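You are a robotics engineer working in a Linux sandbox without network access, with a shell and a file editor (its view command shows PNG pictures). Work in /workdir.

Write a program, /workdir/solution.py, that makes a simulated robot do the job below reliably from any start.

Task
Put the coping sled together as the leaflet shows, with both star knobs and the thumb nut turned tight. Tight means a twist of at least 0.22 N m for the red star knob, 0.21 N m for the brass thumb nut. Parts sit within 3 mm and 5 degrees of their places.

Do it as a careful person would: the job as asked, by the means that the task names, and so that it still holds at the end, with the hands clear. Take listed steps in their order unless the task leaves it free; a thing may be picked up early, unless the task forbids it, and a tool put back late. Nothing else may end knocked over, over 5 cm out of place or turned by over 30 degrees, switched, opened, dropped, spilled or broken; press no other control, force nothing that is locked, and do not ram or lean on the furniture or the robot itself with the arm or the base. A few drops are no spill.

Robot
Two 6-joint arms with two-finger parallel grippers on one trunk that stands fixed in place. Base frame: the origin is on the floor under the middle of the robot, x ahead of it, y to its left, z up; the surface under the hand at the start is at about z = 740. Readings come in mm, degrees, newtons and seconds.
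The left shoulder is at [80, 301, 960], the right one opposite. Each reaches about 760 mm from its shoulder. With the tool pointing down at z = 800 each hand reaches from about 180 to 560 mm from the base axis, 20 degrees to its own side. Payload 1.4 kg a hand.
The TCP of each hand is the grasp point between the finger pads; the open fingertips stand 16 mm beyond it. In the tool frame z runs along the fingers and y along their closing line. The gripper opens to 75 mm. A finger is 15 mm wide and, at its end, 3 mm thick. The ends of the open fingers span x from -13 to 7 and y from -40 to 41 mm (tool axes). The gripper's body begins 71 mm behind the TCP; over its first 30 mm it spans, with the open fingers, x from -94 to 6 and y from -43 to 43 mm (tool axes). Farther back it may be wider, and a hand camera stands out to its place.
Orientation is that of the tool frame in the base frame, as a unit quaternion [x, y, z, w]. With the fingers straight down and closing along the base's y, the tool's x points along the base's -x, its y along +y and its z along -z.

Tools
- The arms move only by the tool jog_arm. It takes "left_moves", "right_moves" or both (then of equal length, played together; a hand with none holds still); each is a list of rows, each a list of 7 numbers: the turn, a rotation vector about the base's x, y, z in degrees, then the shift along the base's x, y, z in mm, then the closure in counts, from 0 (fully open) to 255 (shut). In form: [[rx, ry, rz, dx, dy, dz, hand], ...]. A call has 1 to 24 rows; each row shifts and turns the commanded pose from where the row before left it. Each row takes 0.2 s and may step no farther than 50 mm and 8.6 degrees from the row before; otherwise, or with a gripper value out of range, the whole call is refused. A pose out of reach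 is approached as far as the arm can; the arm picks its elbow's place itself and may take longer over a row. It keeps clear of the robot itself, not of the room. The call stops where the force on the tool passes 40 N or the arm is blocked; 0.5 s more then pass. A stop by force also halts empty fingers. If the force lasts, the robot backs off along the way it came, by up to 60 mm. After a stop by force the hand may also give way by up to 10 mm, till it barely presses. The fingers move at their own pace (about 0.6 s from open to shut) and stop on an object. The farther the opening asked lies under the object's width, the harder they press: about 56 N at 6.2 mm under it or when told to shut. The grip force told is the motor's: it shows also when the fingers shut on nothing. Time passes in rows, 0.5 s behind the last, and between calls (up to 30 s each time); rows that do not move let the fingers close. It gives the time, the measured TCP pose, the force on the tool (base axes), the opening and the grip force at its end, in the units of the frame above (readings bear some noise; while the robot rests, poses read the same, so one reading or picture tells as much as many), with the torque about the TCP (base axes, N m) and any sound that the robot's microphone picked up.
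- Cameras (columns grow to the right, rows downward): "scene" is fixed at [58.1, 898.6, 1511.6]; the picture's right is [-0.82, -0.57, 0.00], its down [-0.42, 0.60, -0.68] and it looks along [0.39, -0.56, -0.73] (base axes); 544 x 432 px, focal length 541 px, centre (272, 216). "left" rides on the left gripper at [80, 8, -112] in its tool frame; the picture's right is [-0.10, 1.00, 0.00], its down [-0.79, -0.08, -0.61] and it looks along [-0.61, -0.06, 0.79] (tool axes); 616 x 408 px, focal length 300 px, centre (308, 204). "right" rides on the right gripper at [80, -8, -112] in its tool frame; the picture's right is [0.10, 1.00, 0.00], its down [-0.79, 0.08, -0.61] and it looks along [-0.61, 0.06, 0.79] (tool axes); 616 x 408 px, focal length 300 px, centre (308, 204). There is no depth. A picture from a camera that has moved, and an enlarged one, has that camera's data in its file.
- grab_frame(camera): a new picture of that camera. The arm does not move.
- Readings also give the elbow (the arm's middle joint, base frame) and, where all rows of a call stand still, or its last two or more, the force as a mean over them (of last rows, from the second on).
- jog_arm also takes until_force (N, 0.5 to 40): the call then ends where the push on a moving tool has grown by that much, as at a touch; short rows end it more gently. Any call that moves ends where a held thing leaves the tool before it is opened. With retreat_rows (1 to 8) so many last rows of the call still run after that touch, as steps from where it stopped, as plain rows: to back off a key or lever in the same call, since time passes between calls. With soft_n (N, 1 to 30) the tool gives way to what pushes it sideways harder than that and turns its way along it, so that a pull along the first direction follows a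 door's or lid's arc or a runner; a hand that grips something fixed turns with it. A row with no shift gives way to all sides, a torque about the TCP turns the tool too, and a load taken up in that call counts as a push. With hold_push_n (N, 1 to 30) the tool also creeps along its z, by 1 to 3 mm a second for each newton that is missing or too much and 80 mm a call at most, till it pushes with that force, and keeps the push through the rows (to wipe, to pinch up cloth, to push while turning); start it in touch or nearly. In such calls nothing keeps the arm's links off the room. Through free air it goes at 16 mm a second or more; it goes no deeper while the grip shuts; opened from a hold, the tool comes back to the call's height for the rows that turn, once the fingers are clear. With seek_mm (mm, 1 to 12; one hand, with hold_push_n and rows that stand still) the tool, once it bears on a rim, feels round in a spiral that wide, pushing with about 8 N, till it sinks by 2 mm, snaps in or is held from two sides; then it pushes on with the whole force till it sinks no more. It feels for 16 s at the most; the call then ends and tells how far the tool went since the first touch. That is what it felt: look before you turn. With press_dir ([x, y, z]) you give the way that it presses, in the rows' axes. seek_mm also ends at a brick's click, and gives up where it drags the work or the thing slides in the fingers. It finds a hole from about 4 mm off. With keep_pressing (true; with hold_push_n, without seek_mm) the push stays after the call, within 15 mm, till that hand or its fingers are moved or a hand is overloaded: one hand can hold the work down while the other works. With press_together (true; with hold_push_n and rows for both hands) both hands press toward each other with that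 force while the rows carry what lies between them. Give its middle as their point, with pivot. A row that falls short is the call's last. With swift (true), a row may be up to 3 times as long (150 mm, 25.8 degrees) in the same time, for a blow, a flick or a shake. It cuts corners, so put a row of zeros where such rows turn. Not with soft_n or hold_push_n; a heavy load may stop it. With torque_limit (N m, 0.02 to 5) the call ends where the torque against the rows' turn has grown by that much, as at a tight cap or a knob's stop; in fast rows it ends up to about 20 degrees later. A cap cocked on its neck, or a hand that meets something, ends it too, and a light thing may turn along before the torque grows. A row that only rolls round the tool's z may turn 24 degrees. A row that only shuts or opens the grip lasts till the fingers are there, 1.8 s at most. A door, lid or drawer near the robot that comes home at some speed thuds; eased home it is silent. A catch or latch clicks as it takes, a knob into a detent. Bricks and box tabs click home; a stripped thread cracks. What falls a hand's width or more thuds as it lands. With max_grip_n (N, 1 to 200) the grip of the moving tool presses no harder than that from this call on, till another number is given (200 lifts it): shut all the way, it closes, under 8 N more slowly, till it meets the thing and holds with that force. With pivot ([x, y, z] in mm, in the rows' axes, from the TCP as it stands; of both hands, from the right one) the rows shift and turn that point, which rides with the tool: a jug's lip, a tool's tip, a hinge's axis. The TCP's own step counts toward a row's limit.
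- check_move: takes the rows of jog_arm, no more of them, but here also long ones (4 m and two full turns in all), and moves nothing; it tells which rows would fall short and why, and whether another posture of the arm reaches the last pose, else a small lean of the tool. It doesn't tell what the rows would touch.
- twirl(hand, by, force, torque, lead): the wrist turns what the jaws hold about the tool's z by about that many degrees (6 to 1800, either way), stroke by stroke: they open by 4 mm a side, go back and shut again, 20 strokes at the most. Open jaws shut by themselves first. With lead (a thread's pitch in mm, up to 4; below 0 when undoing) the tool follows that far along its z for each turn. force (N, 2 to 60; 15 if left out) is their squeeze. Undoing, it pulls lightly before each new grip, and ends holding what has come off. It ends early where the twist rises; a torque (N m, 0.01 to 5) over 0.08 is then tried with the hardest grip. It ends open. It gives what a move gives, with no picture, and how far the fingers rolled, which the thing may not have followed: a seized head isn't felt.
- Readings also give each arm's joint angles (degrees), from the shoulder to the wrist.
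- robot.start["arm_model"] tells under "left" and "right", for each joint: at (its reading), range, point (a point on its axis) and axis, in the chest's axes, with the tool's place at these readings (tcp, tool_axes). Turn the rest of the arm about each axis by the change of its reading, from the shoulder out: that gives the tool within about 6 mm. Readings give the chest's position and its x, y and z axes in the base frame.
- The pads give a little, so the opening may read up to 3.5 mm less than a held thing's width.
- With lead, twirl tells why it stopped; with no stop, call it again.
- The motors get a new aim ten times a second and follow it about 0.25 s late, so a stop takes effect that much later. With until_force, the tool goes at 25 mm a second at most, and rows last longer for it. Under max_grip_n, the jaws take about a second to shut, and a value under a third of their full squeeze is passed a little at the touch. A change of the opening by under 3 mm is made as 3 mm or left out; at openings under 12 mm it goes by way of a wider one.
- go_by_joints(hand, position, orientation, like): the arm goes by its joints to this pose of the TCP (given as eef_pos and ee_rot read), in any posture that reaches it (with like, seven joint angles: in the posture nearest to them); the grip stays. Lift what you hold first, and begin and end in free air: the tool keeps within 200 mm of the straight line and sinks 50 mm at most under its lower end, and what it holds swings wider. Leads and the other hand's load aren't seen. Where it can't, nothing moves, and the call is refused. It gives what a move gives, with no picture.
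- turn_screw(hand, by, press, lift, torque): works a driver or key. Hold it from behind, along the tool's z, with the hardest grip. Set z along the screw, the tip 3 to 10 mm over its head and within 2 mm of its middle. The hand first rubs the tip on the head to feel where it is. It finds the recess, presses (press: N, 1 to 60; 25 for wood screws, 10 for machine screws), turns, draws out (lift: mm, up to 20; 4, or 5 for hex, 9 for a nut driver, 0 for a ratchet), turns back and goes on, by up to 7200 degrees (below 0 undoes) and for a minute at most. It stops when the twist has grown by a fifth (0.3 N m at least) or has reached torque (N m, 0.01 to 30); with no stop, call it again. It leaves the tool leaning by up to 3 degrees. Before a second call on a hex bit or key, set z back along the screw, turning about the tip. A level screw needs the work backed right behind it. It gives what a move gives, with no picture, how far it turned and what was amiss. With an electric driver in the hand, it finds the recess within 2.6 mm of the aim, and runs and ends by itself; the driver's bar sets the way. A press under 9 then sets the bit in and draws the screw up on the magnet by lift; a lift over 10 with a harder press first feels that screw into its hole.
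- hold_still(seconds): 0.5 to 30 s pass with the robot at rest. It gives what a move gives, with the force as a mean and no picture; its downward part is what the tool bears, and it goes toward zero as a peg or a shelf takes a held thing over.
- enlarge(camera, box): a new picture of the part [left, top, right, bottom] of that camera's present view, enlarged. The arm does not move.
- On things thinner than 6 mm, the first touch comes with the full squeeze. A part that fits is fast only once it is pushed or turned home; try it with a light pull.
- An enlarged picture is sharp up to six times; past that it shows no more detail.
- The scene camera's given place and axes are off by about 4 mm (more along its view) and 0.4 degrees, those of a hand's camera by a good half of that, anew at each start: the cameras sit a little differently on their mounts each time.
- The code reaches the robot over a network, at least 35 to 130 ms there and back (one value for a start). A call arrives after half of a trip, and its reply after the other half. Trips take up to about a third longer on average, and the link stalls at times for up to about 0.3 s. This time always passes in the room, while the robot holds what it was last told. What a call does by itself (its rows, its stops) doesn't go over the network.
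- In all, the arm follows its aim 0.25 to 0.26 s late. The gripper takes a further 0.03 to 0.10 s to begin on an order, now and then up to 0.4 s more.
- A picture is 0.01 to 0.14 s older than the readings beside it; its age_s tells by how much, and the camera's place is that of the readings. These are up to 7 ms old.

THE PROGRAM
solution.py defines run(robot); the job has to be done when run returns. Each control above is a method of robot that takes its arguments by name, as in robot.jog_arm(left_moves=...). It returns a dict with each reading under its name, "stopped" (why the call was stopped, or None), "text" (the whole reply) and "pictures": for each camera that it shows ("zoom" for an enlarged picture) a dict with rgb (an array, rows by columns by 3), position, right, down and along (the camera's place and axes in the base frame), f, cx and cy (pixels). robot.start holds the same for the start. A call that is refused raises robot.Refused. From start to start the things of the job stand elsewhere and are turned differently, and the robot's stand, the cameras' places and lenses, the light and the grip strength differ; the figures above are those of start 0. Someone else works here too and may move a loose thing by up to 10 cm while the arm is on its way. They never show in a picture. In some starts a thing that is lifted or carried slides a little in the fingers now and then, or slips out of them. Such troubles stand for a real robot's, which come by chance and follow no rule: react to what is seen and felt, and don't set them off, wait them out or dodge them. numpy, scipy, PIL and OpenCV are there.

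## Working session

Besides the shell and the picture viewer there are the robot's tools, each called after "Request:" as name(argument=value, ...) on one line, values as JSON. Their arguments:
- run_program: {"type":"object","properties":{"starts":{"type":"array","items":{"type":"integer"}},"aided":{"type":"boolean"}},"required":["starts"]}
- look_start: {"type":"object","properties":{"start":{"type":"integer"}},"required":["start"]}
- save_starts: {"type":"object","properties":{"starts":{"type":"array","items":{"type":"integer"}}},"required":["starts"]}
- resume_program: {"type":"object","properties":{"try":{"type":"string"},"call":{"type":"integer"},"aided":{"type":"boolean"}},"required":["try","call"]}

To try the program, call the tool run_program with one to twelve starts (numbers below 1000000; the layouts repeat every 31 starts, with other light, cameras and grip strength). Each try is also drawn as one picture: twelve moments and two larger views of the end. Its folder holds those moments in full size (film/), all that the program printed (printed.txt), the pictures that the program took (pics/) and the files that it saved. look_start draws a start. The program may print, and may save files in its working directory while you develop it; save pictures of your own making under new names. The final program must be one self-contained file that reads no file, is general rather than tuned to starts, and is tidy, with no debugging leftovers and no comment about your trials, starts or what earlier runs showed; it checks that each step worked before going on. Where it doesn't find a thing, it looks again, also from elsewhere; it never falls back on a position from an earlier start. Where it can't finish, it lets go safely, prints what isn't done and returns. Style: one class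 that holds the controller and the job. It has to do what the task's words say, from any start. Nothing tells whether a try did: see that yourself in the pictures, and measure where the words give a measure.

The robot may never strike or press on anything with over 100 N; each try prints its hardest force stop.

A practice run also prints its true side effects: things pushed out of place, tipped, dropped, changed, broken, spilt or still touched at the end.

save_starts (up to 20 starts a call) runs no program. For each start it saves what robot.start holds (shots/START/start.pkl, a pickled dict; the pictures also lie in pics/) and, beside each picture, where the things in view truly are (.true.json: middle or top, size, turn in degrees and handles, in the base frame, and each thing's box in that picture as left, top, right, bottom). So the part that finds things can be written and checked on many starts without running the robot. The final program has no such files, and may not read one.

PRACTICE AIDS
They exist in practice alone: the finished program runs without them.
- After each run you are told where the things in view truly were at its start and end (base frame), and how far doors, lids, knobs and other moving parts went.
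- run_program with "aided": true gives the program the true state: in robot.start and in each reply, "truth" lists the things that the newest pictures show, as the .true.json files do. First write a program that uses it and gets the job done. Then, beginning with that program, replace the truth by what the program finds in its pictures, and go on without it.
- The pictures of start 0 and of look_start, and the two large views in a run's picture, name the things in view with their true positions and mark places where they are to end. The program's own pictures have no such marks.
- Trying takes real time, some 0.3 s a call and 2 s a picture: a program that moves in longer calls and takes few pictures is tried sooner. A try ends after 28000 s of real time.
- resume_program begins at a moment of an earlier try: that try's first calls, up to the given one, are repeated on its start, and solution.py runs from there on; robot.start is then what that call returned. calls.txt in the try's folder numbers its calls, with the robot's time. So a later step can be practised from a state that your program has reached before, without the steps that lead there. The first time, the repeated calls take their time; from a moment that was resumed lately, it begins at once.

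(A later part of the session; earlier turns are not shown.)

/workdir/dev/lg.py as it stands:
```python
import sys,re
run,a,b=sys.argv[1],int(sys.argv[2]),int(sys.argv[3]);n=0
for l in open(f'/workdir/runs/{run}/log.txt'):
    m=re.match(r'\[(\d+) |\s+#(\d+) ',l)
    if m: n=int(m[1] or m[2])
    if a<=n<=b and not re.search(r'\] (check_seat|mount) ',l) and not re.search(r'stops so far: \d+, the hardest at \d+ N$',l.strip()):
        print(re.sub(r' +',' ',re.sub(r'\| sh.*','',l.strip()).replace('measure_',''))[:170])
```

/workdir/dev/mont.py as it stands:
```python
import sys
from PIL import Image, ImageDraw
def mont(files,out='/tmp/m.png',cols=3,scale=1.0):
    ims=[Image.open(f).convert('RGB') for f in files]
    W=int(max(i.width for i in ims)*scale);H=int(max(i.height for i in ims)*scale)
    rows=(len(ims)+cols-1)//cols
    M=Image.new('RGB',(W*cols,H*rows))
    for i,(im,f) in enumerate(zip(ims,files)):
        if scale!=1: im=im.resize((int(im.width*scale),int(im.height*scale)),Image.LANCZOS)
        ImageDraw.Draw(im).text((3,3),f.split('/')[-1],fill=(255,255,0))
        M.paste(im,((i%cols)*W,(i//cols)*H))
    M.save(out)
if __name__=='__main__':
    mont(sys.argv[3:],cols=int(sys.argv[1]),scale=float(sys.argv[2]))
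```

```bash
cd /workdir && cat src/r_handle.py src/s_screw.py
```

```text
    # ------------------------------------------------------------ taking and leaving parts

    def move(self, arm, pose, pace=0.4, **options):
        """Takes the tool straight to a pose nearby."""
        here = self.tool(arm)
        path = [inverse(self.root(arm), between(here, pose, share))
                for share in np.linspace(0, 1, int(norm(gap(here, pose)[3:]) / 10) + 2)[1:]]
        near = all(q is not None and np.abs(q - arm.q).max() < 60 for q in path)
        return near and self.drive(arm, path, pace, **options)

    def levers(self, arm, point):
        """The tool's turn and the shift of a point that rides with it, for one degree of each joint."""
        rates = jacobian(self.root(arm), self.angles(arm))
        rates[3:] += np.cross(np.radians(rates[:3].T), point - self.tool(arm)[:3, 3]).T
        return rates

    def nudge(self, arm, rates, step):
        """Makes a small step, given in units of its tolerance, with the joints whose stick and slip harm it least."""
        best = (np.inf, None)
        for chosen in product((0, 1), repeat=6):
            used = rates * chosen
            change = np.linalg.solve(used.T @ used + np.eye(6) * 0.02, used.T @ step)
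            change *= np.abs(change) > 0.08
            cost = norm(rates @ change - step) ** 2 + norm(rates * 0.13 * (change != 0)) ** 2 + 99 * (not change.any())
            best = min(best, (cost, change), key=lambda choice: choice[0])
        return self.drive(arm, [self.angles(arm) + best[1]], hold=2)

    def close_up(self, arm, kind, in_camera, margin=8.0):
        return self.look(arm, apply(in_camera, kind.skin), margin)

    def notice(self, view):
        """Brings the places of the loose parts up to date with a view; gives the parts that it shows."""
        pairs = [(apart(part.pose, s.pose), part, s) for s in self.sightings(view) for part in self.loose([s.kind])]
        shown, used = [], []
        for moved_by, part, s in sorted(pairs, key=lambda pair: pair[0]):
            if moved_by < (135 if s.sure > 0.4 else 25) and part not in shown and s not in used:
                if distance(self.obstacles([part], fixed=False), moved(part.kind.shape.solids, s.pose)) > -2:
                    shown.append(part)
                    used.append(s)
                    if s.sure > 0.3 and (moved_by < 10 or self.fit_loose(view, part, 3).share < 0.8):
                        part.pose = s.pose
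        return shown

    def fit_loose(self, view, part, doubt):
        """Fits a part that lies within some mm of where it is thought to be; a washer may be on its peg or off it."""
        kind, camera, best = part.kind, self.camera(view), Record(share=-1.0)
        ray = part.pose[:3, 3] - camera[:3, 3]
        spread = np.diag([0.5, 0.5, doubt * 100 / kind.radius if kind.period else 0.5, doubt, doubt, 2]) ** 2
        for level in (part.level, 0.0, PEG_HEIGHT) if kind is WASHER else (part.level,):
            resting = shift(ray * (TABLE + level - part.pose[2, 3]) / ray[2]) @ part.pose
            found = fit_lying(kind, view, inv(camera) @ resting, spread, self.blockers(view, [part]), doubt + 1)
            if found.share > best.share + 0.15:
                best = Record(**vars(found), level=level)
        return best

    def measure_loose(self, arm, part, *doubts):
        """Looks closely at a loose part, allowing for one doubt after another; tells whether it is there."""
        for doubt in doubts:
            view = self.close_up(arm, part.kind, inv(self.tool(arm) @ arm.mount) @ part.pose, 6 + doubt)
            found = self.fit_loose(view, part, doubt)
            if found.share > 0.6 or found.share + found.ends > 1.2:
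                part.pose, part.spread, part.level = levelled(self.camera(view) @ found.pose), found.spread, found.level
                return True
        return False

    def measure_held(self, arm, closely=False):
        """Fits the part between the fingers, which may have slid; tells whether it is still there."""
        part, kind = arm.held, arm.held.kind
        if not fits_between(kind, arm.width):
            return False
        to_part = np.kron(np.eye(2), (arm.mount @ part.in_camera)[:3, :3].T)
        spread = to_part @ np.diag([1, 3, 1.5, 2.5, 1.5, 2.5]) ** 2 @ to_part.T
        spread[2, 2] += 6 ** 2 * (kind is KNOB)
        best = Record(share=0.0)
        for slid in np.arange(0, kind.height - kind.tips, 8):
            expected = part.in_camera @ shift(0, 0, -slid)
            view = self.close_up(arm, kind, expected, 7)
            blockers = self.blockers(view, [part])
            found = fit_part(kind, view, expected, spread * (4 if slid else 1), blockers, 5)
            if found.share > best.share + 0.1:
                best, views = found, [view]
            if best.share > 0.75:
                break
        if best.share < 0.5:
            return False
        if closely and kind.period > 100:
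            thirds = np.array_split(kind.skin[np.argsort(kind.skin[:, 0])], 3)
            views = [self.look(arm, apply(best.pose, third), 2) for third in thirds]
        change = to_vector(inv(part.in_camera) @ best.pose)
        if norm(change[[3, 5]]) < 2.5 and norm(change[:2]) < 2:
            found = fit(kind.shape, kind.rim, views, part.in_camera, part.spread + spread * 0.01, blockers, 1.5, best.pose)
        else:
            found = fit(kind.shape, kind.rim, views, best.pose, spread, blockers, 1.5)
        part.in_camera, part.spread = found.pose, found.spread
        return True

    def held_pose(self, arm):
        return self.tool(arm) @ arm.mount @ arm.held.in_camera

    def tool_for(self, arm, pose):
        """The tool's pose that puts the held part at a pose."""
        return pose @ inv(arm.mount @ arm.held.in_camera)

    def take(self, way):
        """Picks a part up; False if it is not where it was, or does not come between the fingers."""
        arm, part, kind, planned = self.arms[way.hand], way.part, way.part.kind, way.part.pose
        swing, opening = swung(kind, way.heading, way.skew), opening_for(kind, way.skew)
        grasp = swing @ shift(0, 0, max(0.7 - tips_at(kind, way.tilt) - part.level, 0)) @ grasp_on(kind, way.heading, way.tilt)
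        arm.closure, way.tool = closure_for(opening + 4), planned @ grasp
        if not self.travel(arm, self.solve(arm, hover_over(kind, way.tool))):
            return False
        shown = self.notice(self.look(arm))
        if part in shown and apart(part.pose, planned) > 20:
            return False
        if not self.measure_loose(arm, part, 3 if part in shown else 8, 16):
            self.search(part)
            return False
        part.pose = nearest_twin(kind, part.pose, planned)
        if abs(yaw_of(inv(planned) @ part.pose)) > 20 or apart(part.pose, planned) > 25:
            return False
        if self.effort(arm, part.pose @ grasp, self.tool(arm), opening, self.around(part)) == np.inf:
            return False
        if not self.reach_for(arm, part, grasp):
            self.rise(arm, HOVER)
            self.search(part)
            return False
        before = self.tool(arm)
        self.fingers(arm, 0)
        if not fits_between(kind, arm.width):
            self.fingers(arm, opening)
            self.rise(arm, HOVER)
            return False
        arm.held = part
        part.spread = part.spread + np.diag([1, 0.3, 2, 1, 1.5, 0.5]) ** 2 * (9 if way.skew else 1)
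        for tool in (self.tool(arm), before):  # the hand may move as it shuts, without the part or with it
            part.in_camera = inv(tool @ arm.mount) @ part.pose @ swing
            if self.measure_held(arm):
                break
        part.pose = None
        self.rise(arm, HOVER)
        return self.measure_held(arm, closely=True)

    def reach_for(self, arm, part, grasp):
        """Brings the open fingers round a part, anew from above if they land beside the mark; tells whether they get there."""
        lead, first = np.zeros(3), part.pose
        for leeway in (4.5, 5.5, 7):
            for height in (10, 0):
                self.move(arm, shift(lead + (0, 0, height)) @ part.pose @ grasp, hold=2)
                if not self.measure_loose(arm, part, 2, 6) and height:
                    return False
                part.pose = nearest_twin(part.kind, part.pose, first)
            miss = gap(self.tool(arm), part.pose @ grasp)[3:]
            if norm(miss) < leeway:
                return True
            lead += 0.6 * miss.clip(-6, 6)
            self.rise(arm, 25)
        return False

    def around(self, part):
        points = self.obstacles([part])
        return points[points[:, 2] > part.pose[2, 3] + 1]

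    def let_go(self, arm, rise=HOVER):
        part = arm.held
        part.pose, part.level, arm.held = levelled(self.held_pose(arm)), 0.0, None
        self.fingers(arm, part.kind.width + 14)
        self.rise(arm, rise)

    def set_down(self, arm, pose):
        """Leaves the held part on the table."""
        if not self.travel(arm, self.solve(arm, shift(0, 0, 35) @ self.tool_for(arm, pose))):
            return False
        self.measure_held(arm)
        self.move(arm, shift(0, 0, 6) @ self.tool_for(arm, pose))
        self.move(arm, shift(0, 0, -1) @ self.tool_for(arm, pose), 0.15, free=False)
        part = arm.held
        self.let_go(arm)
        return self.measure_loose(arm, part, 4) or self.search(part)

    def put_by(self, arm, way):
        """Leaves the held part at any free spot, or else where it is."""
        key = way.hand, way.tilt, way.heading * (way.part.kind.period == 360)
        for _ in range(3):
            spot = self.relay(way.part, self.held_pose(arm), {key: (0, way.heading, 0)})
            if spot.cost < np.inf and (self.set_down(arm, spot.target) or not arm.held):
                return
            self.failed += [self.tool_for(arm, spot.target)] if spot.cost < np.inf else []
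        self.lay_down(arm)

    def lay_down(self, arm):
        """Lowers the held part onto whatever is under it, and lets go."""
        self.move(arm, shift(0, 0, TABLE - self.held_pose(arm)[2, 3]) @ self.tool(arm), 0.15, free=False, until_force=12)
        self.let_go(arm)

    # ------------------------------------------------------------ putting parts on the studs and pins

    def misfit(self, arm, goal):
        """Looks at the base; gives the held part's pose and the step to a goal given in the base's frame."""
        to_camera = inv(self.tool(arm) @ arm.mount) @ self.base_pose()
        tips = np.array([*STUDS.values(), *[(*p, PIN_TOP) for p in PINS]])
        tips = tips[norm(tips[:, :2] - goal[:2, 3], axis=1) < max(arm.held.kind.radius, 30)]
        views = [self.look(arm), self.look(arm, apply(to_camera, tips), 20)]
        base = self.measure_base(views)
        if base is None:
            return None, None
        here = self.held_pose(arm)
        step = gap(here, nearest_twin(arm.held.kind, base @ goal, here, seated=True))
        return here, step

    def aim(self, arm, goal, wait):
        """Holds the part about wait mm over a goal, where the shoulder alone takes it down; gives that turn."""
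        span = arm.held.kind.span
        tolerance = np.array([1.2, 1.2, 20 / max(span, 3), 0.4, 0.4, 2.5])
        for tries in range(12):
            here, step = self.misfit(arm, goal)
            if here is None:
                return None
            rates = self.levers(arm, here[:3, 3])
            arc = rates[:, 1] / rates[5, 1]
            rest = step - arc * step[5]
            miss = norm(rest[3:5]) + span * np.radians(abs(rest[2]))
            if miss > 0.6 + 0.07 * tries or norm(rest[:2]) > 2.5 or step[5] > -1.5:
                rates[:5] -= np.outer(arc[:5], rates[5])
                self.nudge(arm, rates / tolerance[:, None], np.r_[rest[:5], step[5] + wait] / tolerance)
            elif step[5] < -1.5 * wait:
                self.drive(arm, [self.angles(arm) + (0, (step[5] + wait - 1) / rates[5, 1], 0, 0, 0, 0)], hold=2)
            else:
                return step[5] / rates[5, 1]
        return None

    def height_over(self, arm, seat):
        return (inv(self.base_pose() @ seat) @ self.held_pose(arm))[2, 3]

    def wiggle(self, arm, size=1.0):
        """Rocks the wrist while the hand presses down, which frees a part that has caught."""
        rest, swings = arm.command, np.diag([0, 0, 0, 4, 3, 4])[3:] * size
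        self.play(arm, [rest + sign * swing for swing in swings for sign in (1, 1, -1, -1)] + [rest], hold=2)
        arm.way[3:] = 0

    def sink(self, arm, seat, height, bearing=0.0):
        """Moves the held part to a height over its seat, or presses toward it; gives the height that it has then."""
        pose = nearest_twin(arm.held.kind, self.base_pose() @ seat @ shift(0, 0, height), self.held_pose(arm), True)
        self.move(arm, self.tool_for(arm, pose), 0.25, free=False, bearing=bearing)
        return self.height_over(arm, seat)

    def lower(self, arm, seat):
        """Takes the held part down its studs and pins; tells whether it gets to its seat."""
        floor, height, stalls = max(-arm.held.kind.tips, 0), self.height_over(arm, seat), 0
        while True:
            goal = max(height - 13, floor - 4)
            height = self.sink(arm, seat, goal)
            if goal < floor and height < floor + 4.5:
                return True
            if height > goal + 7:
                if stalls == 7:
                    return False
                self.sink(arm, seat, height + 4)
                self.sink(arm, seat, height - 4, 1.5 * stalls)
                self.wiggle(arm, 1 + stalls / 6)
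                height, stalls = self.height_over(arm, seat), stalls + 1

    def enter(self, arm, seat, tries):
        """Sets the held part on the tips of its studs or pins; tells whether they have found its holes."""
        part, entry = arm.held, shift(0, 0, entries(seat)[0]) @ seat
        angle = self.aim(arm, shift(0, 0, -0.7) @ entry, 4.5 if tries else 7)
        if angle is None:
            return False
        self.drive(arm, [self.angles(arm) + (0, angle + 0.3, 0, 0, 0, 0)], 0.15, hold=0, free=False)
        self.move(arm, shift(0, 0, -7 - self.height_over(arm, entry)) @ self.tool(arm), 0.15, free=False)
        depths = []
        for size in (0.7, 1.2, None):
            here, step = self.misfit(arm, entry)
            if here is None or norm(step[3:5]) > (5 if step[5] > 2.5 else 3.5):
                break
            if step[5] > 2.5:
                return True
            depths.append(step[5])
            if size:
                self.wiggle(arm, size)
        # A part that rests on a flat tip is at the tip's height, which tells how far from the camera it is.
        if depths and (depths[0] < -0.5 or tries >= 2):
            ray = self.held_pose(arm)[:3, 3] - (self.tool(arm) @ arm.mount)[:3, 3]
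            part.in_camera[:3, 3] *= 1 + np.clip(0.6 * depths[0] / ray[2], -0.02, 0.02)
        return False

    def thread_on(self, arm, seat):
        """Puts the held part over its studs and pins and takes it down to its seat, or to the start of its thread."""
        entry = shift(0, 0, entries(seat)[0]) @ seat
        for _ in range(2):
            start = self.tool_for(arm, self.base_pose() @ shift(0, 0, 22) @ entry)
            if not self.travel(arm, self.solve(arm, start)) or not self.measure_held(arm):
                return False
            here, step = self.misfit(arm, entry)
            if here is not None and norm(step[3:5]) < 20 or here is None and not self.search_base():
                break
        if here is None:
            return False
        self.move(arm, self.tool_for(arm, self.base_pose() @ shift(0, 0, 7) @ entry), hold=2)
        for tries in range(5):
            if self.enter(arm, seat, tries):
                if self.sink(arm, seat, 4) < 12 if arm.held.kind in THREADED else self.lower(arm, seat):
                    return True
            for _ in range(8):
                if self.height_over(arm, entry) < 3:
                    self.sink(arm, seat, min(self.height_over(arm, seat) + 20, entries(seat)[0] + 8))
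            if not self.measure_held(arm):
                break
        return False

    def inspect(self, arm, part, seat, heights=(0.0,), doubt=2.0):
        """Looks for a part on its stud at about one of some heights over its seat; gives its step from the seat, or None."""
        kind, part.pose = part.kind, self.base_pose() @ seat @ shift(0, 0, heights[0])
        points = np.vstack([kind.skin + (0, 0, height) for height in heights])
        views = [self.look(arm), self.look(arm, apply(inv(self.tool(arm) @ arm.mount) @ self.base_pose() @ seat, points), 12)]
        base = self.measure_base(views)
        seated = inv(self.camera(views[1])) @ (self.base_pose() if base is None else base) @ seat
        spread = np.diag([0.7, 0.7, 30 if kind is KNOB else 0.7, 0.7, 0.7, doubt]) ** 2
        blockers = self.blockers(views[1], [part])
        fits = [fit_part(kind, views[1], seated @ shift(0, 0, height) @ turn("z", yaw), spread, blockers, 2 + doubt)
                for height in heights for yaw in ((0, 24, -24) if kind is KNOB else (0,))]
        found = max(fits, key=lambda found: found.share)
        miss = to_vector(inv(seated) @ found.pose)
        return miss if found.share > 0.5 and norm(miss[3:5]) < 2.5 and lean_of(inv(seated) @ found.pose) < 4 else None

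    def review(self, part, seat):
        """Looks at a part's stud from other sides; gives the part's step from its seat, or None if it is not there."""
        part.pose = None
        for view in self.views_of(apply(self.base_pose() @ seat, (0, 0, 0)), 230):
            if self.measure_base([view], anywhere=True) is not None or self.search_base():
                arm = next(arm for arm in self.arms.values() if not arm.parked)
                miss = self.inspect(arm, part, seat, np.arange(0, entries(seat)[0], 6), 3)
                if miss is not None:
                    return miss
        return None

    def check_seat(self, part, seat):
        """Tells whether a part that was left on the base sits on its seat, and notes just how."""
        miss = self.inspect(next(arm for arm in self.arms.values() if not arm.parked), part, seat)
        if miss is None or abs(miss[5]) >= 3:
            miss = self.review(part, seat)
        part.mounted = miss is not None and abs(miss[5]) < 3
        if part.mounted:
            part.seat = seat @ shift(*miss[3:5].clip(-0.7, 0.7)) @ turn("z", miss[2])
        elif miss is not None:
            part.pose = self.base_pose() @ seat @ from_vector(miss)
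            part.level = part.pose[2, 3] - TABLE
        else:
            self.search(part)
        return part.mounted

    # ------------------------------------------------------------ screwing

    def hold_on(self, way, height, yaw):
        """The tool's pose on a threaded part at a height over its seat, with the hand at a yaw of the room."""
        return shift(apply(self.base_pose() @ way.seat, (0, 0, height))) @ grasp_on(way.kind, yaw, way.tilt)

    def plan_strokes(self, part, seat):
        """The arm, the tilt and the range of yaw that turn a part in the fewest strokes, or None."""
        points, ways = self.obstacles([part]), []
        points = points[points[:, 2] > TABLE + seat[2, 3] + 1]
        for arm, tilt in product(self.arms.values(), TILTS):
            way = Record(arm=arm, tilt=tilt, kind=part.kind, seat=seat)
            free = [self.effort(arm, self.hold_on(way, -2, yaw), self.hold_on(way, 20, yaw), part.kind.width + 18,
                                points, 6) < np.inf for yaw in range(0, 360, 6)]
            for (run,) in ndimage.find_objects(ndimage.label(free * 2)[0]):
                sweep, middle = (run.stop - run.start - 1) * 6, (run.start + run.stop - 1) * 3
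                if sweep >= 54:
                    ways.append(Record(**vars(way), cost=720 / (sweep - 18) + TILTS[tilt] + arm.parked,
                                       start=middle + sweep / 2, middle=middle, end=middle - sweep / 2))
        return min(ways, key=lambda way: way.cost, default=None)

    def hand_yaw(self, way):
        return way.middle + wrap(yaw_of(self.tool(way.arm) @ inv(self.hold_on(way, 0, way.middle))))

    def orbit(self, way, height, yaw, **options):
        """Takes the hand round a stud to a yaw, and to its hold on a part at a height."""
        arm, start = way.arm, self.hand_yaw(way)
        level = self.tool(arm)[2, 3] - self.hold_on(way, 0, start)[2, 3]
        poses = [self.hold_on(way, level + (height - level) * min(4 * share, 1), start + (yaw - start) * share)
                 for share in np.linspace(0, 1, int(abs(yaw - start) / 8) + 2)[1:]]
        path = [inverse(self.root(arm), pose) for pose in poses]
        return all(q is not None for q in path) and self.drive(arm, path, hold=2, **options)

    def twist(self, way, bearing):
        """The likeliest torque about the stud, from how far the joints trail their commands beyond their friction."""
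        arm = way.arm
        rates = self.levers(arm, apply(self.base_pose() @ way.seat, (0, 0, 10)))
        motion = np.linalg.solve(rates, (0, 0, -1, 0, 0, 0))
        sliding = np.sign(motion) * (np.abs(motion) > 0.08)
        torques = STIFFNESS * (arm.command - arm.q - self.trail(arm, arm.q, sliding, bearing))
        doubts = STIFFNESS * np.where(sliding, (0.3, 0.9, 0.7, 0.4, 0.4, 0.15), arm.friction[:, 1])
        loads = rates.T * np.r_[0.2, 0.2, 1, np.degrees([2.5, 2.5, 4]) / 1000]
        return -loads[:, 2] @ np.linalg.solve(loads @ loads.T + np.diag(doubts ** 2), torques)

    def stroke(self, way, height, yaw):
        """Turns a gripped part on from a yaw; tells whether the twist has risen to tight.

        Near the seat the steps get ever smaller, and the hand bears down so that the base does not turn along.
        """
        twists, step, bearing, tight = [0.0], 5, BEARING * (height < NEAR_SEAT), False
        while yaw > way.end and not tight:
            step = min(step, yaw - way.end)
            yaw, height = yaw - step, height - step * PITCH / 360
            guard = {"torque_limit": 0.35} if step > 20 else {}
            if not self.orbit(way, height - 3 * (not bearing), yaw, free=False, bearing=bearing, **guard):
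                yaw, step = min(self.hand_yaw(way), yaw + step - 1), 5
                continue
            twists.append(self.twist(way, bearing))
            tight = np.mean(twists[-2:]) > TIGHT or min(twists[-6:]) > 0.85 * TIGHT
            step = 4 if max(twists[-2:]) > 0.5 * TIGHT else np.clip(16 * height, 14, 72)
        if bearing:
            self.drive(way.arm, [self.angles(way.arm)], free=False)
        return tight

    def screw_down(self, part, seat):
        """Turns a part that sits on its thread, stroke by stroke; tells whether it got tight."""
        way, height, turned, opening, yaw = None, 7.0, 0.0, part.kind.width + 18, self.state[2]
        while turned < 14 * 360:
            if way is None:
                way = self.plan_strokes(part, seat)
                if way is None:
                    return False
                way.arm.closure = closure_for(opening)
                if not self.travel(way.arm, self.solve(way.arm, self.hold_on(way, height + 13, way.middle))):
                    return False
            miss = self.inspect(way.arm, part, seat, [height], 2 if turned else 4)
            if miss is None:
                self.rise(way.arm, 30)
                way, miss, turned = None, self.review(part, seat), turned + 360
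                if miss is None:
                    return False
                height, yaw = miss[5], self.state[2]
                continue
            # A base that is held down turns along only under much more than the twist that is asked.
            tight = height < NEAR_SEAT and wrap(yaw - self.state[2]) > 6
            height, yaw = miss[5], self.state[2]
            if not tight:
                lobe = yaw_of(self.base_pose() @ seat) + miss[2] + 90
                start = way.start - 5 - (way.start - 5 - lobe) % 36 * (part.kind is KNOB)
                self.orbit(way, height, start + 5)
                self.orbit(way, height, start)  # going the stroke's way with open fingers shows the joints' own friction
                self.fingers(way.arm, 0)
                risen = self.stroke(way, height, start)
                sweep = start - self.hand_yaw(way)
                self.fingers(way.arm, opening)
                self.doubt_base(1.5, 2)
                # Late in a stroke the hand may be off the axis, which feels like a twist: a new grip has to confirm it.
                tight, turned = risen and sweep < 60, turned + max(sweep, 90)
            if tight:
                self.rise(way.arm, 30)
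                if self.measure_base([self.look(way.arm)], anywhere=True) is None:
                    self.search_base()
                return True
        return False
```

```bash
cd /workdir && python3 dev/lg.py 055_start16 781 1000 | grep -v "route None" | cut -c1-200 | head -150; python3 dev/sm.py 055 | sed -n '/055_start16 /,/055_start164/p' | sed 's/<[0-9]* route None>//g' | cut -c1-500
```

```text
[781 1126s] inspect [ -0.4 0.1 -29.5 0.1 -0.3 -0.1] sh 0.98/0.97 n 87 d [-0.4 -0. -5.5 0.2 -0.3 -0.1]
[781 1126s] choose knob r t25 c6.5
True [ [370. -82. 740.] 26 h 342 to [493. -22. 799.] 44
[784 1132s] loose sh 0.94/0.95 n 87 d [-0.3 -0.1 -0.3 -0.4 -0. -0.7]
[786 1134s] loose sh 0.94/0.93 n 89 d [-0.3 0.1 0.3 0.6 1. -0.2]
[788 1136s] loose sh 0.93/0.93 n 88 d [-0.3 0.2 -0.4 -0.1 0.1 -0.3]
[788 1136s] reach_for True calls 4 miss [ 0.3 1. -1.4]
[790 1138s] held True w 36.4 sh 0.95/0.92 n 74 d [-0.3 0.3 1.1 0.1 -1.7 0.6]
[792 1140s] held True w 36.4 sh 0.97/0.95 n 75 d [-0.1 0.1 -0.3 -0.1 0.1 0.1]
[792 1140s] take True
[794 1143s] held True w 36.4 sh 0.99/0.98 n 76 d [-0.1 0.1 -0.1 -0.1 -0. 0. ]
[796 1143s] misfit z75 [ -0.3 -0.2 0. 0.9 2.2 -22.2] 
[799 1146s] misfit z74 [-0.8 0.3 -0. 0.4 1.8 -9.4] 
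[802 1148s] misfit z74 [-1.7 0.6 -0. -2.2 -1.5 -9.4] 
[802 1148s] aim 1.0933954469910305
[806 1151s] misfit z75 [-0.8 -0.1 0. -0.3 0. 8. ] 
[806 1151s] enter True
[807 1153s] sink to 4 b0 got 7.8 [ 0.2 -0.2 0.9 1.1]
[807 1153s] thread_on True
[809 1155s] plan_strokes ('right', 15, 492.0, 294.0, 4.0)
[812 1159s] inspect [ 0.1 -0. -1.5 0. -0.1 7.6] sh 0.96/0.96 n 85 d [ 0.1 -0. 22.4 0.1 -0.1 0.6]
[819 1177s] stroke False h 7.6 from 456 to 295 w 36.4: 0.07/451 0.02/379 0.10/307 0.10/295
[822 1179s] inspect [ 0.3 -0.1 -18.2 0. -0.2 7.3] sh 0.99/0.98 n 92 d [ 0.3 -0.1 5.8 0.1 -0.2 -0.3]
[830 1201s] stroke False h 7.3 from 475 to 295 w 36.4: 0.05/470 0.06/398 0.08/326 0.13/295
[833 1202s] inspect [ 0.1 -0. 17.9 0.1 -0.2 6.6] sh 0.17/0.09 n 15 d [ 0.2 0.3 2.6 -0.1 0.1 -0.3]
#840 jog_arm: stops so far: 1, the hardest at 40 N / stopped in row 11 (right hand): the torque grew by the amount asked; the commanded pose is now the measured one
[843 1227s] stroke False h 6.6 from 474 to 295 w 36.4: 0.03/469 0.02/398 -0.02/330 0.13/295
[846 1228s] inspect [ 0.4 -0.2 -17.4 0. -0.1 6.1] sh 0.99/1.00 n 92 d [ 0.4 -0.1 6.6 0.1 -0.1 -0.6]
#853 jog_arm: stops so far: 1, the hardest at 40 N / stopped in row 12 (right hand): the torque grew by the amount asked; the commanded pose is now the measured one
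[856 1254s] stroke False h 6.1 from 475 to 297 w 36.4: -0.00/470 0.05/398 0.01/327 0.50/297
[859 1255s] inspect [ 0.2 -0. 20.4 0.1 -0.2 5.4] sh 0.15/0.09 n 14 d [ 0. -0.1 1.2 -0.5 0.2 -0.2]
[872 1284s] stroke True h 5.4 from 477 to 302 w 36.6: 0.04/472 0.06/400 0.06/328 0.09/323 0.09/316 0.10/310 0.46/307 0.53/302
[875 1285s] inspect None sh 0.07/0.06 n 5 d [ 0. 0.1 -2.1 0.2 0. -0.3]
[886 1313s] review None
[886 1313s] screw_down False
[888 1313s] inspect None sh 0.05/0.05 n 5 d [ 0.1 0. 5.8 0.1 -0.2 0.8]
[910 1354s] review None
Traceback (most recent call last):
File "solution.py", line 2254, in g
try: return f(S)
~^^^
File "solution.py", line 2076, in assemble
while self.base and self.steps and self.mount(*self.steps[0]):
~~~~~~~~~~^^^^^^^^^^^^^^^^
File "solution.py", line 2222, in mount
~~~~~~^^^^^^^^^^^^^
File "solution.py", line 2062, in mount
if self.check_seat(part, place):
~~~~~~~~~~~~~~~^^^^^^^^^^^^^
File "solution.py", line 2157, in g
t=time.process_time();r=f(S,*a,**k)
~^^^^^^^^^^
File "solution.py", line 1808, in check_seat
self.search(part)
~~~~~~~~~~~^^^^^^
File "solution.py", line 2157, in g
t=time.process_time();r=f(S,*a,**k)
~^^^^^^^^^^
File "solution.py", line 1271, in search
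if not any(part in self.notice(view) for view in self.views_of(part.pose[:3, 3], 290)):
~~~~~~~~~^^^^^^^
TypeError: 'NoneType' object is not subscriptable

Interrupted: TypeError("'NoneType' object is not subscriptable")
[946 1402s] look_round False [498. -12. 82.] star knob
[988 1467s] look_round False [499. -13. 82.] star knob walnut grip
[988 1467s] choose NONE star knob
== 055_start16 <38 look_round True [521.  -5.  88.] > <38 plan_slide [ -0. -40.   0.] 0 parts> <51 search_base True [482.6  -6.2  87.9]> <51 slide_base True [482.6  -6.2  87.9] wanted [481.  -5.] 88> <51 plan_slide [0. 0. 0.] 0 parts>
51 91s guard l t35k15 c13.1 | L58:0.49/0.19 [0.2, -0.5, -3.2] L63:0.52/0.22 [1.4, -0.3, 0.5] L68:0.46/0.16 [1.2, 2.5, -7.0] L71:0.49/0.19 [1.0, -0.2, -3.5] RE72:False calls 16 miss  <75 search chip guard [601. 279. 728.]> take75:F
75 153s guard l t15 c6.3 | L79:0.18/0.16 [13.9, 1.7, 2.0] <81 search chip guard [619. 277. 743.]> take81:F
81 165s guard l t25k15 c16.5 | {#89 jog_arm: stops so far: 1, the hardest at 40 N / stopped in row 5 (left hand): the forc} RE96:False calls 12 miss           <96 search chip guard False> take96:F
96 182s NONE chip guard | <152 look_round True [482.  -6.  88.] >
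152 276s guard l t45k15 c23.4 | L159:0.49/0.19 [1.8, -3.6, 1.9] a6 ~ in low -0.3 seat T -0.0 -0.3 1.4
199 343s block l t15 c9.2 relay |
220 367s block r t15 c2.9 | RE234:True calls 9 miss [2.8 0.6 1. ] a4 in low 0.3 seat T 0.5 0.4 0.7
267 417s block l t15 c7.5 | a9 in ~ ~ ~ low 0.1 seat T -0.0 -0.3 0.3
334 488s spacer r t15 c5.0 | a5 in low 0.0 seat T 0.1 -0.1 -0.0
375 540s spacer r t25 c7.3 | a6 in low 0.6 seat T 0.2 -0.4 1.1
416 576s bar l t15 c9.7 relay | H427:1.00/0.89 [0.6, -2.1, -0.4]
439 604s bar r t15 c3.3 | a3 in ~ low 0.4 seat T -0.2 -1.0 -0.2
481 653s washer r t15 c2.5 | a5 in low 2.8 seat T 0.2 0.2 1.4
518 688s washer r t15 c5.5 | a3 in low 4.2 seat T 0.1 -0.7 0.6
548 715s knob r t15 c2.3 | a7 in right 15 492 282 3.8 h0 7.5 screw True 13 strokes 4 stops h -0.1  438 0.33/435 0.43/431 0.49/428 seat T 0.1 -0.3 -0.1
781 1126s knob r t25 c6.5 | a3 in right 15 492 294 4 h0 7.6 I875:None sh 0.07/0.06 n 5 d [ 0.   0.1 -2.1  0.2  0.  -0.3]             <886 review None> screw False 5 strokes 2 stops h 5.4  316 0.10/310 0.46/307 0.53/302 I888:None sh 0.05/0.05 n 5 d [ 0.1  0.   5.8  0.1 -0.2  0.8]             <910 review None> {Traceback (most recent call last):} {File "solution.py", line 2254, in g} {try: return f(S)} {~^^^} {File "solution.py", line 2076, in assemble} {while self.base and self.steps and self.mou
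988 1467s NONE star knob |                                                                         <1031 look_round False [499. -13.  82.] star knob walnut grip>
1031 1546s NONE star knob |                                                                         <1084 look_round False [499. -13.  82.] star knob walnut grip>
1084 1624s NONE star knob | mount1084:F    {Not done: star knob, walnut grip, thumb nut} {mounted 9 left 3 cpu 298}
== 055_start164 <37 look_round True [558. 108. 275.] > <37 plan_slide [  0. -80.  60.] 2 parts>
```

View /workdir/runs/055_start16/film.png

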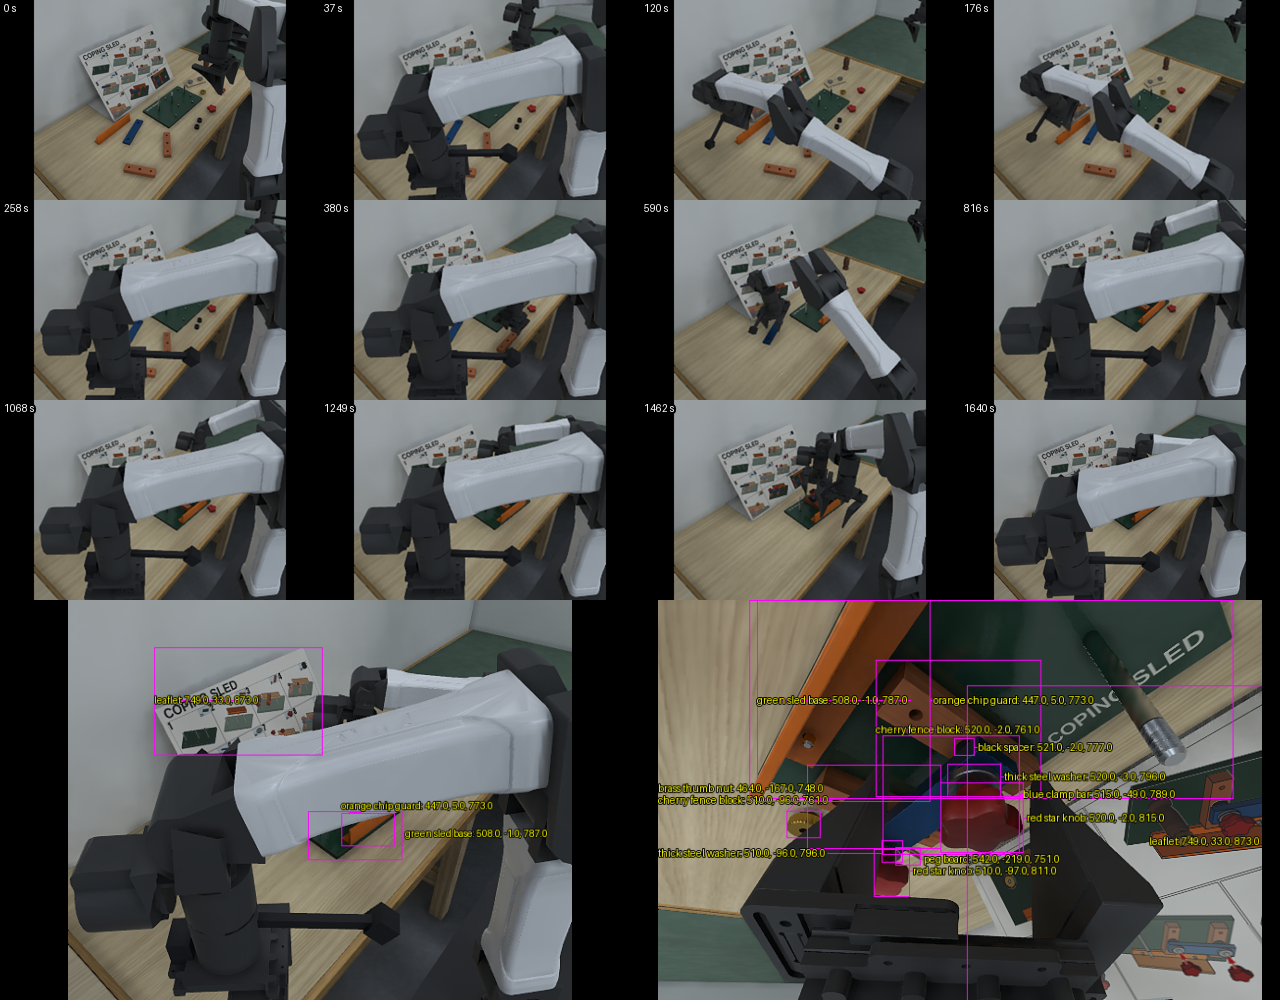

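```bash
cd /workdir && sed -n 850,890p runs/055_start16/calls.txt | cut -c1-260; ls runs/055_start16 | grep -E "^f08[3-9]" ; cat src/n_sight.py src/o_plan.py
```

```text
850 1239.1 s jog_arm
851 1240.7 s jog_arm
852 1244.1 s jog_arm
853 1248.9 s jog_arm
854 1249.7 s go_by_joints
855 1251.3 s jog_arm
856 1254.0 s jog_arm
857 1255.0 s jog_arm
858 1255.1 s grab_frame
859 1255.2 s enlarge
860 1261.4 s jog_arm
861 1263.4 s jog_arm
862 1264.2 s go_by_joints
863 1265.8 s jog_arm
864 1267.5 s jog_arm
865 1269.2 s jog_arm
866 1272.6 s jog_arm
867 1276.4 s jog_arm
868 1278.0 s jog_arm
869 1279.6 s jog_arm
870 1281.2 s jog_arm
871 1282.8 s jog_arm
872 1284.4 s jog_arm
873 1285.4 s jog_arm
874 1285.5 s grab_frame
875 1285.6 s enlarge
876 1300.1 s go_by_joints
877 1303.6 s jog_arm
878 1304.4 s go_by_joints
879 1306.2 s jog_arm
880 1307.0 s jog_arm
881 1307.8 s go_by_joints
882 1309.0 s jog_arm
883 1309.8 s go_by_joints
884 1310.7 s jog_arm
885 1311.5 s go_by_joints
886 1312.9 s jog_arm
887 1313.0 s grab_frame
888 1313.1 s enlarge
889 1319.0 s jog_arm
890 1321.2 s go_by_joints
f0833_base.jpg
f0833_knob.jpg
f0846_base.jpg
f0846_knob.jpg
f0859_base.jpg
f0859_knob.jpg
f0875_base.jpg
f0875_knob.jpg
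f0888_base.jpg
f0888_knob.jpg

    # ------------------------------------------------------------ sight

    def look(self, arm, at=None, margin=8.0):
        """A picture from a hand's camera, enlarged round some points in that camera's frame if they are given."""
        if at is None:
            picture = self.robot.grab_frame(camera=arm.name)["pictures"][arm.name]
        else:
            lens = arm.lens
            pixels = project(lens, at).clip(0, lens.size)
            need = np.ptp(pixels, axis=0) + 2 * margin * lens.f / at[:, 2].mean()
            size = lens.size * np.clip((need / lens.size).max(), 0.2, 1)
            corner = ((pixels.min(0) + pixels.max(0) - size) / 2).clip(0, lens.size - size)
            box = [int(edge) for edge in (*corner, *(corner + size))]
            picture = self.robot.enlarge(camera=arm.name, box=box)["pictures"]["zoom"]
        view = read_picture(picture)
        before, arm.q = arm.q, refine(arm.root, arm.q, view.pose @ inv(arm.told_mount), 0.3)
        view.arm, view.q, view.way, view.opening = arm, arm.q, arm.way, arm.width
        if np.abs(arm.q - before).max() > ASTRAY:
            self.take_over(arm)
        return self.develop(view)

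    def develop(self, view):
        """Scales a view's colours by the table's and marks what the hand hides."""
        view.image = view.raw / view.arm.wood
        view.fingers = moved(hand_solids(view.opening), inv(view.arm.mount))
        view.hand = silhouette(view, [body.points for body in view.fingers], int(view.f / 90))
        return view

    def camera(self, view, state=None):
        return self.true_pose(view.arm, view.q, view.way, state) @ view.arm.mount

    def expect(self, view, pose=None):
        """A pose (or the base's) in a view's camera, how the state moves it there, and its covariance."""
        def seen(state):
            return inv(self.camera(view, state)) @ (on_table(*state[:3]) if pose is None else pose)

        expected = seen(self.state)
        rates = self.rates(view.arm, lambda state: to_vector(inv(expected) @ seen(state)))
        joints = rates[:, view.arm.errors[:6]]
        return expected, rates, (rates @ self.covariance @ rates.T + joints @ joints.T * 0.1 ** 2
                                 + np.diag([0.2, 0.2, 0.2, 0.7, 0.7, 0.7]) ** 2)

    def blockers(self, view, but=()):
        """The solids of the hand and of the parts, in a view's camera."""
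        to_camera, bodies = inv(self.camera(view)), list(view.fingers)
        for part in self.parts:
            if part not in but and (part is view.arm.held or part.pose is not None):
                pose = part.in_camera if part is view.arm.held else to_camera @ self.place_of(part)
                bodies += moved(part.kind.shape.solids, pose)
        return bodies

    def place_of(self, part):
        return self.base_pose() @ part.seat if part.mounted else part.pose

    def base_pose(self):
        return on_table(*self.state[:3])

    def fit_base(self, views, start=None):
        """Fits the base and corrects the state by it; gives its pose by this camera, or None."""
        expected, rates, spread = self.expect(views[0])
        reach = 12.0 if start is not None else np.clip(3 * np.sqrt(np.trace(spread[3:, 3:])), 4, 15)
        mounted = [part for part in self.parts if part.mounted]
        found = fit(BASE, "green shade", views, expected, spread, self.blockers(views[0], mounted), reach, start, mounted)
        if found.share < 0.6 or found.count < 25:
            return None
        self.update(rates, to_vector(inv(expected) @ found.pose), spread, found.spread)
        return self.camera(views[0]) @ found.pose

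    def measure_base(self, views, anywhere=False):
        """Fits the base where it was, else a little way off, else wherever the first view shows it."""
        found, covariance = self.fit_base(views), self.covariance.copy()
        if found is None:
            self.doubt_base(12, 6)
            found = self.fit_base(views)
        if found is None and anywhere:
            camera = self.camera(views[0])
            start = match_base(views[0], camera, "wood")[1]
            self.doubt_base(80, 30)
            found = self.fit_base(views, inv(camera) @ start @ turn("z", 180 * (abs(wrap(yaw_of(start) - self.state[2])) > 90)))
        if found is None:
            self.covariance = covariance
        return found

    def calibrate_mount(self, arm):
        """Finds where the camera sits from how the open fingers look."""
        view = self.look(arm, apply(inv(arm.told_mount), [(0, y, z) for y in (-45, 45) for z in (-15, 15)]))
        found = fit(OPEN_FINGERS, "dark", [view], inv(arm.told_mount), np.diag([0.1, 0.1, 0.1, 3, 3, 3]) ** 2, (), 6)
        if found.share > 0.7:
            arm.mount = inv(found.pose)

    def find_base(self, views):
        """Finds the base in survey views, and with it the errors of both arms."""
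        matches = sorted(((*match_base(view, self.camera(view)), view) for view in views), key=lambda m: -m[0])
        matches = [(inv(self.camera(view)) @ pose, view) for score, pose, view in matches if score > 0.3]
        if not matches:
            return False
        pose = self.camera(matches[0][1]) @ matches[0][0]
        self.state[:3] = *pose[:2, 3], yaw_of(pose)
        self.doubt_base(60, 10)
        used, covariance = [], self.covariance
        for start, view in matches:
            expected, _, spread = self.expect(view)
            start = start @ turn("z", 180 * (abs(yaw_of(inv(expected) @ start)) > 90))
            known = np.trace(spread[3:, 3:]) < 25
            if known or norm(gap(expected, start)[3:]) < 130:
                if self.fit_base([view], None if known else start) is not None:
                    used.append(view)
        if self.lettering(used, 180) > self.lettering(used, 0):
            self.state[2] += 180
        self.covariance = covariance
        used = [view for view in used if self.fit_base([view]) is not None]
        return all(any(view.arm is arm for view in used) for arm in self.arms.values())

    def doubt_base(self, shifted, turned):
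        """Allows for the base having moved by about so much."""
        self.covariance[:3, :3] += np.diag([shifted, shifted, turned]) ** 2

    def lettering(self, views, yaw):
        """How patchy the base looks where its name is printed, were it turned by that yaw."""
        values = []
        for view in views:
            pixels = project(view, apply(inv(self.camera(view)) @ self.base_pose() @ turn("z", yaw), LETTERING))
            shown = in_frame(view, pixels) & (sample(view.hand.astype(np.float32), pixels) == 0)
            steps = np.abs(np.diff(np.log(sample(view.image, pixels)[..., 0] + 0.04), axis=1))
            values += list(steps[shown[:, 1:] & shown[:, :-1]])
        return np.mean(values) if values else 0.0

    # ------------------------------------------------------------ room to move

    def furniture(self):
        return np.vstack([apply(pose, points) for pose, points in self.fixtures.values()])

    def obstacles(self, but=(), fixed=True):
        """Points on everything that stands on the table, or on the parts alone."""
        clouds = [apply(self.base_pose(), BASE_SKIN)] * (self.base and fixed) + [self.furniture()] * fixed
        clouds += [apply(self.place_of(part), part.kind.skin) for part in self.parts
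                   if part.pose is not None and part not in but]
        return np.vstack(clouds + [np.zeros((0, 3))])

    def clearance(self, arm, angles, opening, points, load=()):
        """How far the arm, and a load given as solids in the tool's frame, stay from some points."""
        frames = joint_frames(self.root(arm), angles)
        local = apply(inv(frames[-1]), points)
        room = distance(local[(np.abs(local - (0, 0, -70)) < 190).all(1)], [*hand_solids(opening), *WRIST, *load])
        tall = points[points[:, 2] > TABLE + 60]
        for a, b in ((frames[2][:3, 3], frames[3][:3, 3]), (frames[3][:3, 3], frames[4][:3, 3])):
            share = np.clip((tall - a) @ (b - a) / ((b - a) @ (b - a)), 0, 1)
            room = min(room, norm(tall - a - np.outer(share, b - a), axis=1).min(initial=200) - 55)
        lowest = min(apply(frames[-1], body.points)[:, 2].min() for body in HOUSING + WRIST)
        return min(room, lowest - TABLE)

    def load_of(self, arm):
        return moved(arm.held.kind.shape.solids, arm.mount @ arm.held.in_camera) if arm.held else []

    def upright(self, arm, angles, rise, spare=4.0):
        """Joint angles along a straight rise of the tool, as far as the joints can follow it with an angle to spare."""
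        pose, path = forward(self.root(arm), angles), [angles]
        spare = min(spare, self.room_in_joints(arm, angles) - 1)
        for dz in np.linspace(0, rise, int(rise / 12) + 2)[1:] if rise > 0 else ():
            q = inverse(self.root(arm), shift(0, 0, dz) @ pose)
            if q is None or self.room_in_joints(arm, q) < spare or q[2] < min(angles[2], BENT):
                break
            path.append(q)
        return path

    def route(self, arm, goal):
        """The lowest way to some joint angles, up, across and down, that keeps clear of everything.

        Where the tool cannot rise straight up far enough, the shoulder lifts it on the way across.
        """
        here, points, load = self.angles(arm), self.obstacles(), self.load_of(arm)
        heights = [forward(self.root(arm), q)[2, 3] for q in (here, goal)]
        levels = [0, *(level for level in TABLE + np.arange(70, 271, 25) if level > min(heights))]
        best = (-np.inf, None)
        for level, lift in [*product(levels, [0]), *product([TABLE + 170], (8, 16, 24, 32))]:
            up, down = (self.upright(arm, q, level - z) for q, z in zip((here, goal), heights))
            bends = np.linspace(up[-1], down[-1], 6)[[1, 4]] - (0, lift, 0, 0, 0, 0)
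            across = [up[-1], *(bends.clip(JOINT_LOW, JOINT_HIGH) if lift else ()), down[-1]]
            room = ROOM
            for q in subdivided(across, 2.5):
                lowest = min(apply(forward(self.root(arm), q), body.points)[:, 2].min() for body in FINGERS[1] + load)
                room = min(room, lowest - TABLE, self.clearance(arm, q, arm.width, points, load))
                if room <= best[0]:
                    break
            if room > best[0] + 0.5:
                best = room, up[1:] + across[1:-1] + down[::-1]
            if room >= ROOM:
                break
        return best[1] if best[0] > 4 else None

    def travel(self, arm, goal):
        """Goes to some joint angles, if there are any, once the other arm is out of the way."""
        if goal is None:
            return False
        for other in self.arms.values():
            if other is not arm and not other.parked:
                self.park(other)
        if arm.parked:
            self.take_over(arm)  # a stop of the other arm has reset this one's command too
        arm.parked = False
        return self.follow(arm, goal)

    def follow(self, arm, goal):
        for _ in range(3):
            path = self.route(arm, goal)
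            if path is not None and self.drive(arm, path):
                return True
            self.rise(arm, 30)
        return False

    def rise(self, arm, height, pace=0.5):
        path = self.upright(arm, self.angles(arm), height, -2)
        return len(path) > 1 and self.drive(arm, path[1:], pace, free=False)

    def park(self, arm):
        side = SIDE[arm.name]
        arm.parked = self.follow(arm, inverse(self.root(arm), tool_pose([250, side * 480, 980], side * 40)))
```

```bash
cd /workdir && cat dev/spy.py | head -60; cat dev/rp.py | head -50; python3 dev/mont.py 3 1 runs/055_start16/f0859_base.jpg runs/055_start16/f0859_knob.jpg runs/055_start16/f0875_base.jpg runs/055_start16/f0875_knob.jpg runs/055_start16/f0888_base.jpg runs/055_start16/f0888_knob.jpg
```

```text
import pickle,re,time as _time
TIMES={'t0':_time.time()}
np.set_printoptions(precision=2,suppress=True,linewidth=200)
class Spy:
    def __init__(s,r): s.r=r;s.start=r.start;s.Refused=r.Refused;s.last=None;s.n=0;s.T={};s.clock=0;s.note(r.start)
    def note(s,r):
        for t in r.get('truth') or []: s.T[(t['name'],tuple(t['centre']))]=t
    def __getattr__(s,n):
        f=getattr(s.r,n)
        def g(**k):
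            t0=_time.time();s.last=f(**k);TIMES[n]=TIMES.get(n,0)+_time.time()-t0;s.n+=1;s.note(s.last);s.clock=s.last.get('clock',s.clock)
            if n not in('grab_frame','enlarge'):
                t=' / '.join(l for l in s.last['text'].split('\n') if l.strip() and not re.match(r'(left_|right_|chest|clock|truth|left joints|right joints)',l))
                if t: print('   #%d %s: %s'%(s.n,n,t[:300]))
            return s.last
        return g
import builtins,sys
_out=open('log.txt','w')
def print(*a,**k): builtins.print(*a,file=_out,flush=True)
def say(*a): builtins.print(*a);print(*a)
from vv import *
def logs(run):
    f=open(f'/workdir/runs/{run}/views.pkl','rb');L=[]
    while 1:
        try: L.append(pickle.load(f))
        except EOFError: break
    P=[p for p in sorted(glob.glob(f'/workdir/runs/{run}/pics/*.png'),key=lambda p:int(p.split('/')[-1].split('_')[0])) if '/000_' not in p]
    C=[int(l.split()[0]) for l in open(f'/workdir/runs/{run}/calls.txt') if l.split()[-1] in('grab_frame','enlarge')]
    F=dict(zip(C[::-1],P[::-1]))
    for e in L: e['file']=F.get(e['n'])
    return {e['n']:e for e in L}
def replay(run,n,L=None):
    e=(L or logs(run))[n];s=int(run.split('start')[1].split('_')[0])
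    S=SledBuilder(Record(start=pickle.load(open('/workdir/shots/0/start.pkl','rb'))));a=S.arms[e['h']]
    S.state,S.covariance,S.base,S.table=e['state'],e['cov'].astype(float),e['base'],e['table'];a.mount,a.wood,a.q,a.way,a.width=e['mount'],e['wood'],e['q'],e['way'],e['width']
    S.fixtures={k:(p,{'leaflet':LEAFLET_SKIN,'board':BOARD_SKIN,'trunk':TRUNK_SKIN}[k]) for k,p in e['fix'].items()}
    for p,d in zip(S.parts,e['parts']):
        p.__dict__.update(d)
        if d['held']: a.held=p
    raw=np.array(Image.open(e['file']).convert('RGB'),np.float32)
    v=Record(raw=raw,size=np.array(raw.shape[1::-1]),arm=a,q=e['q'],way=e['way'],opening=e['width'],**e['pic'])
    return S,S.develop(v)
```

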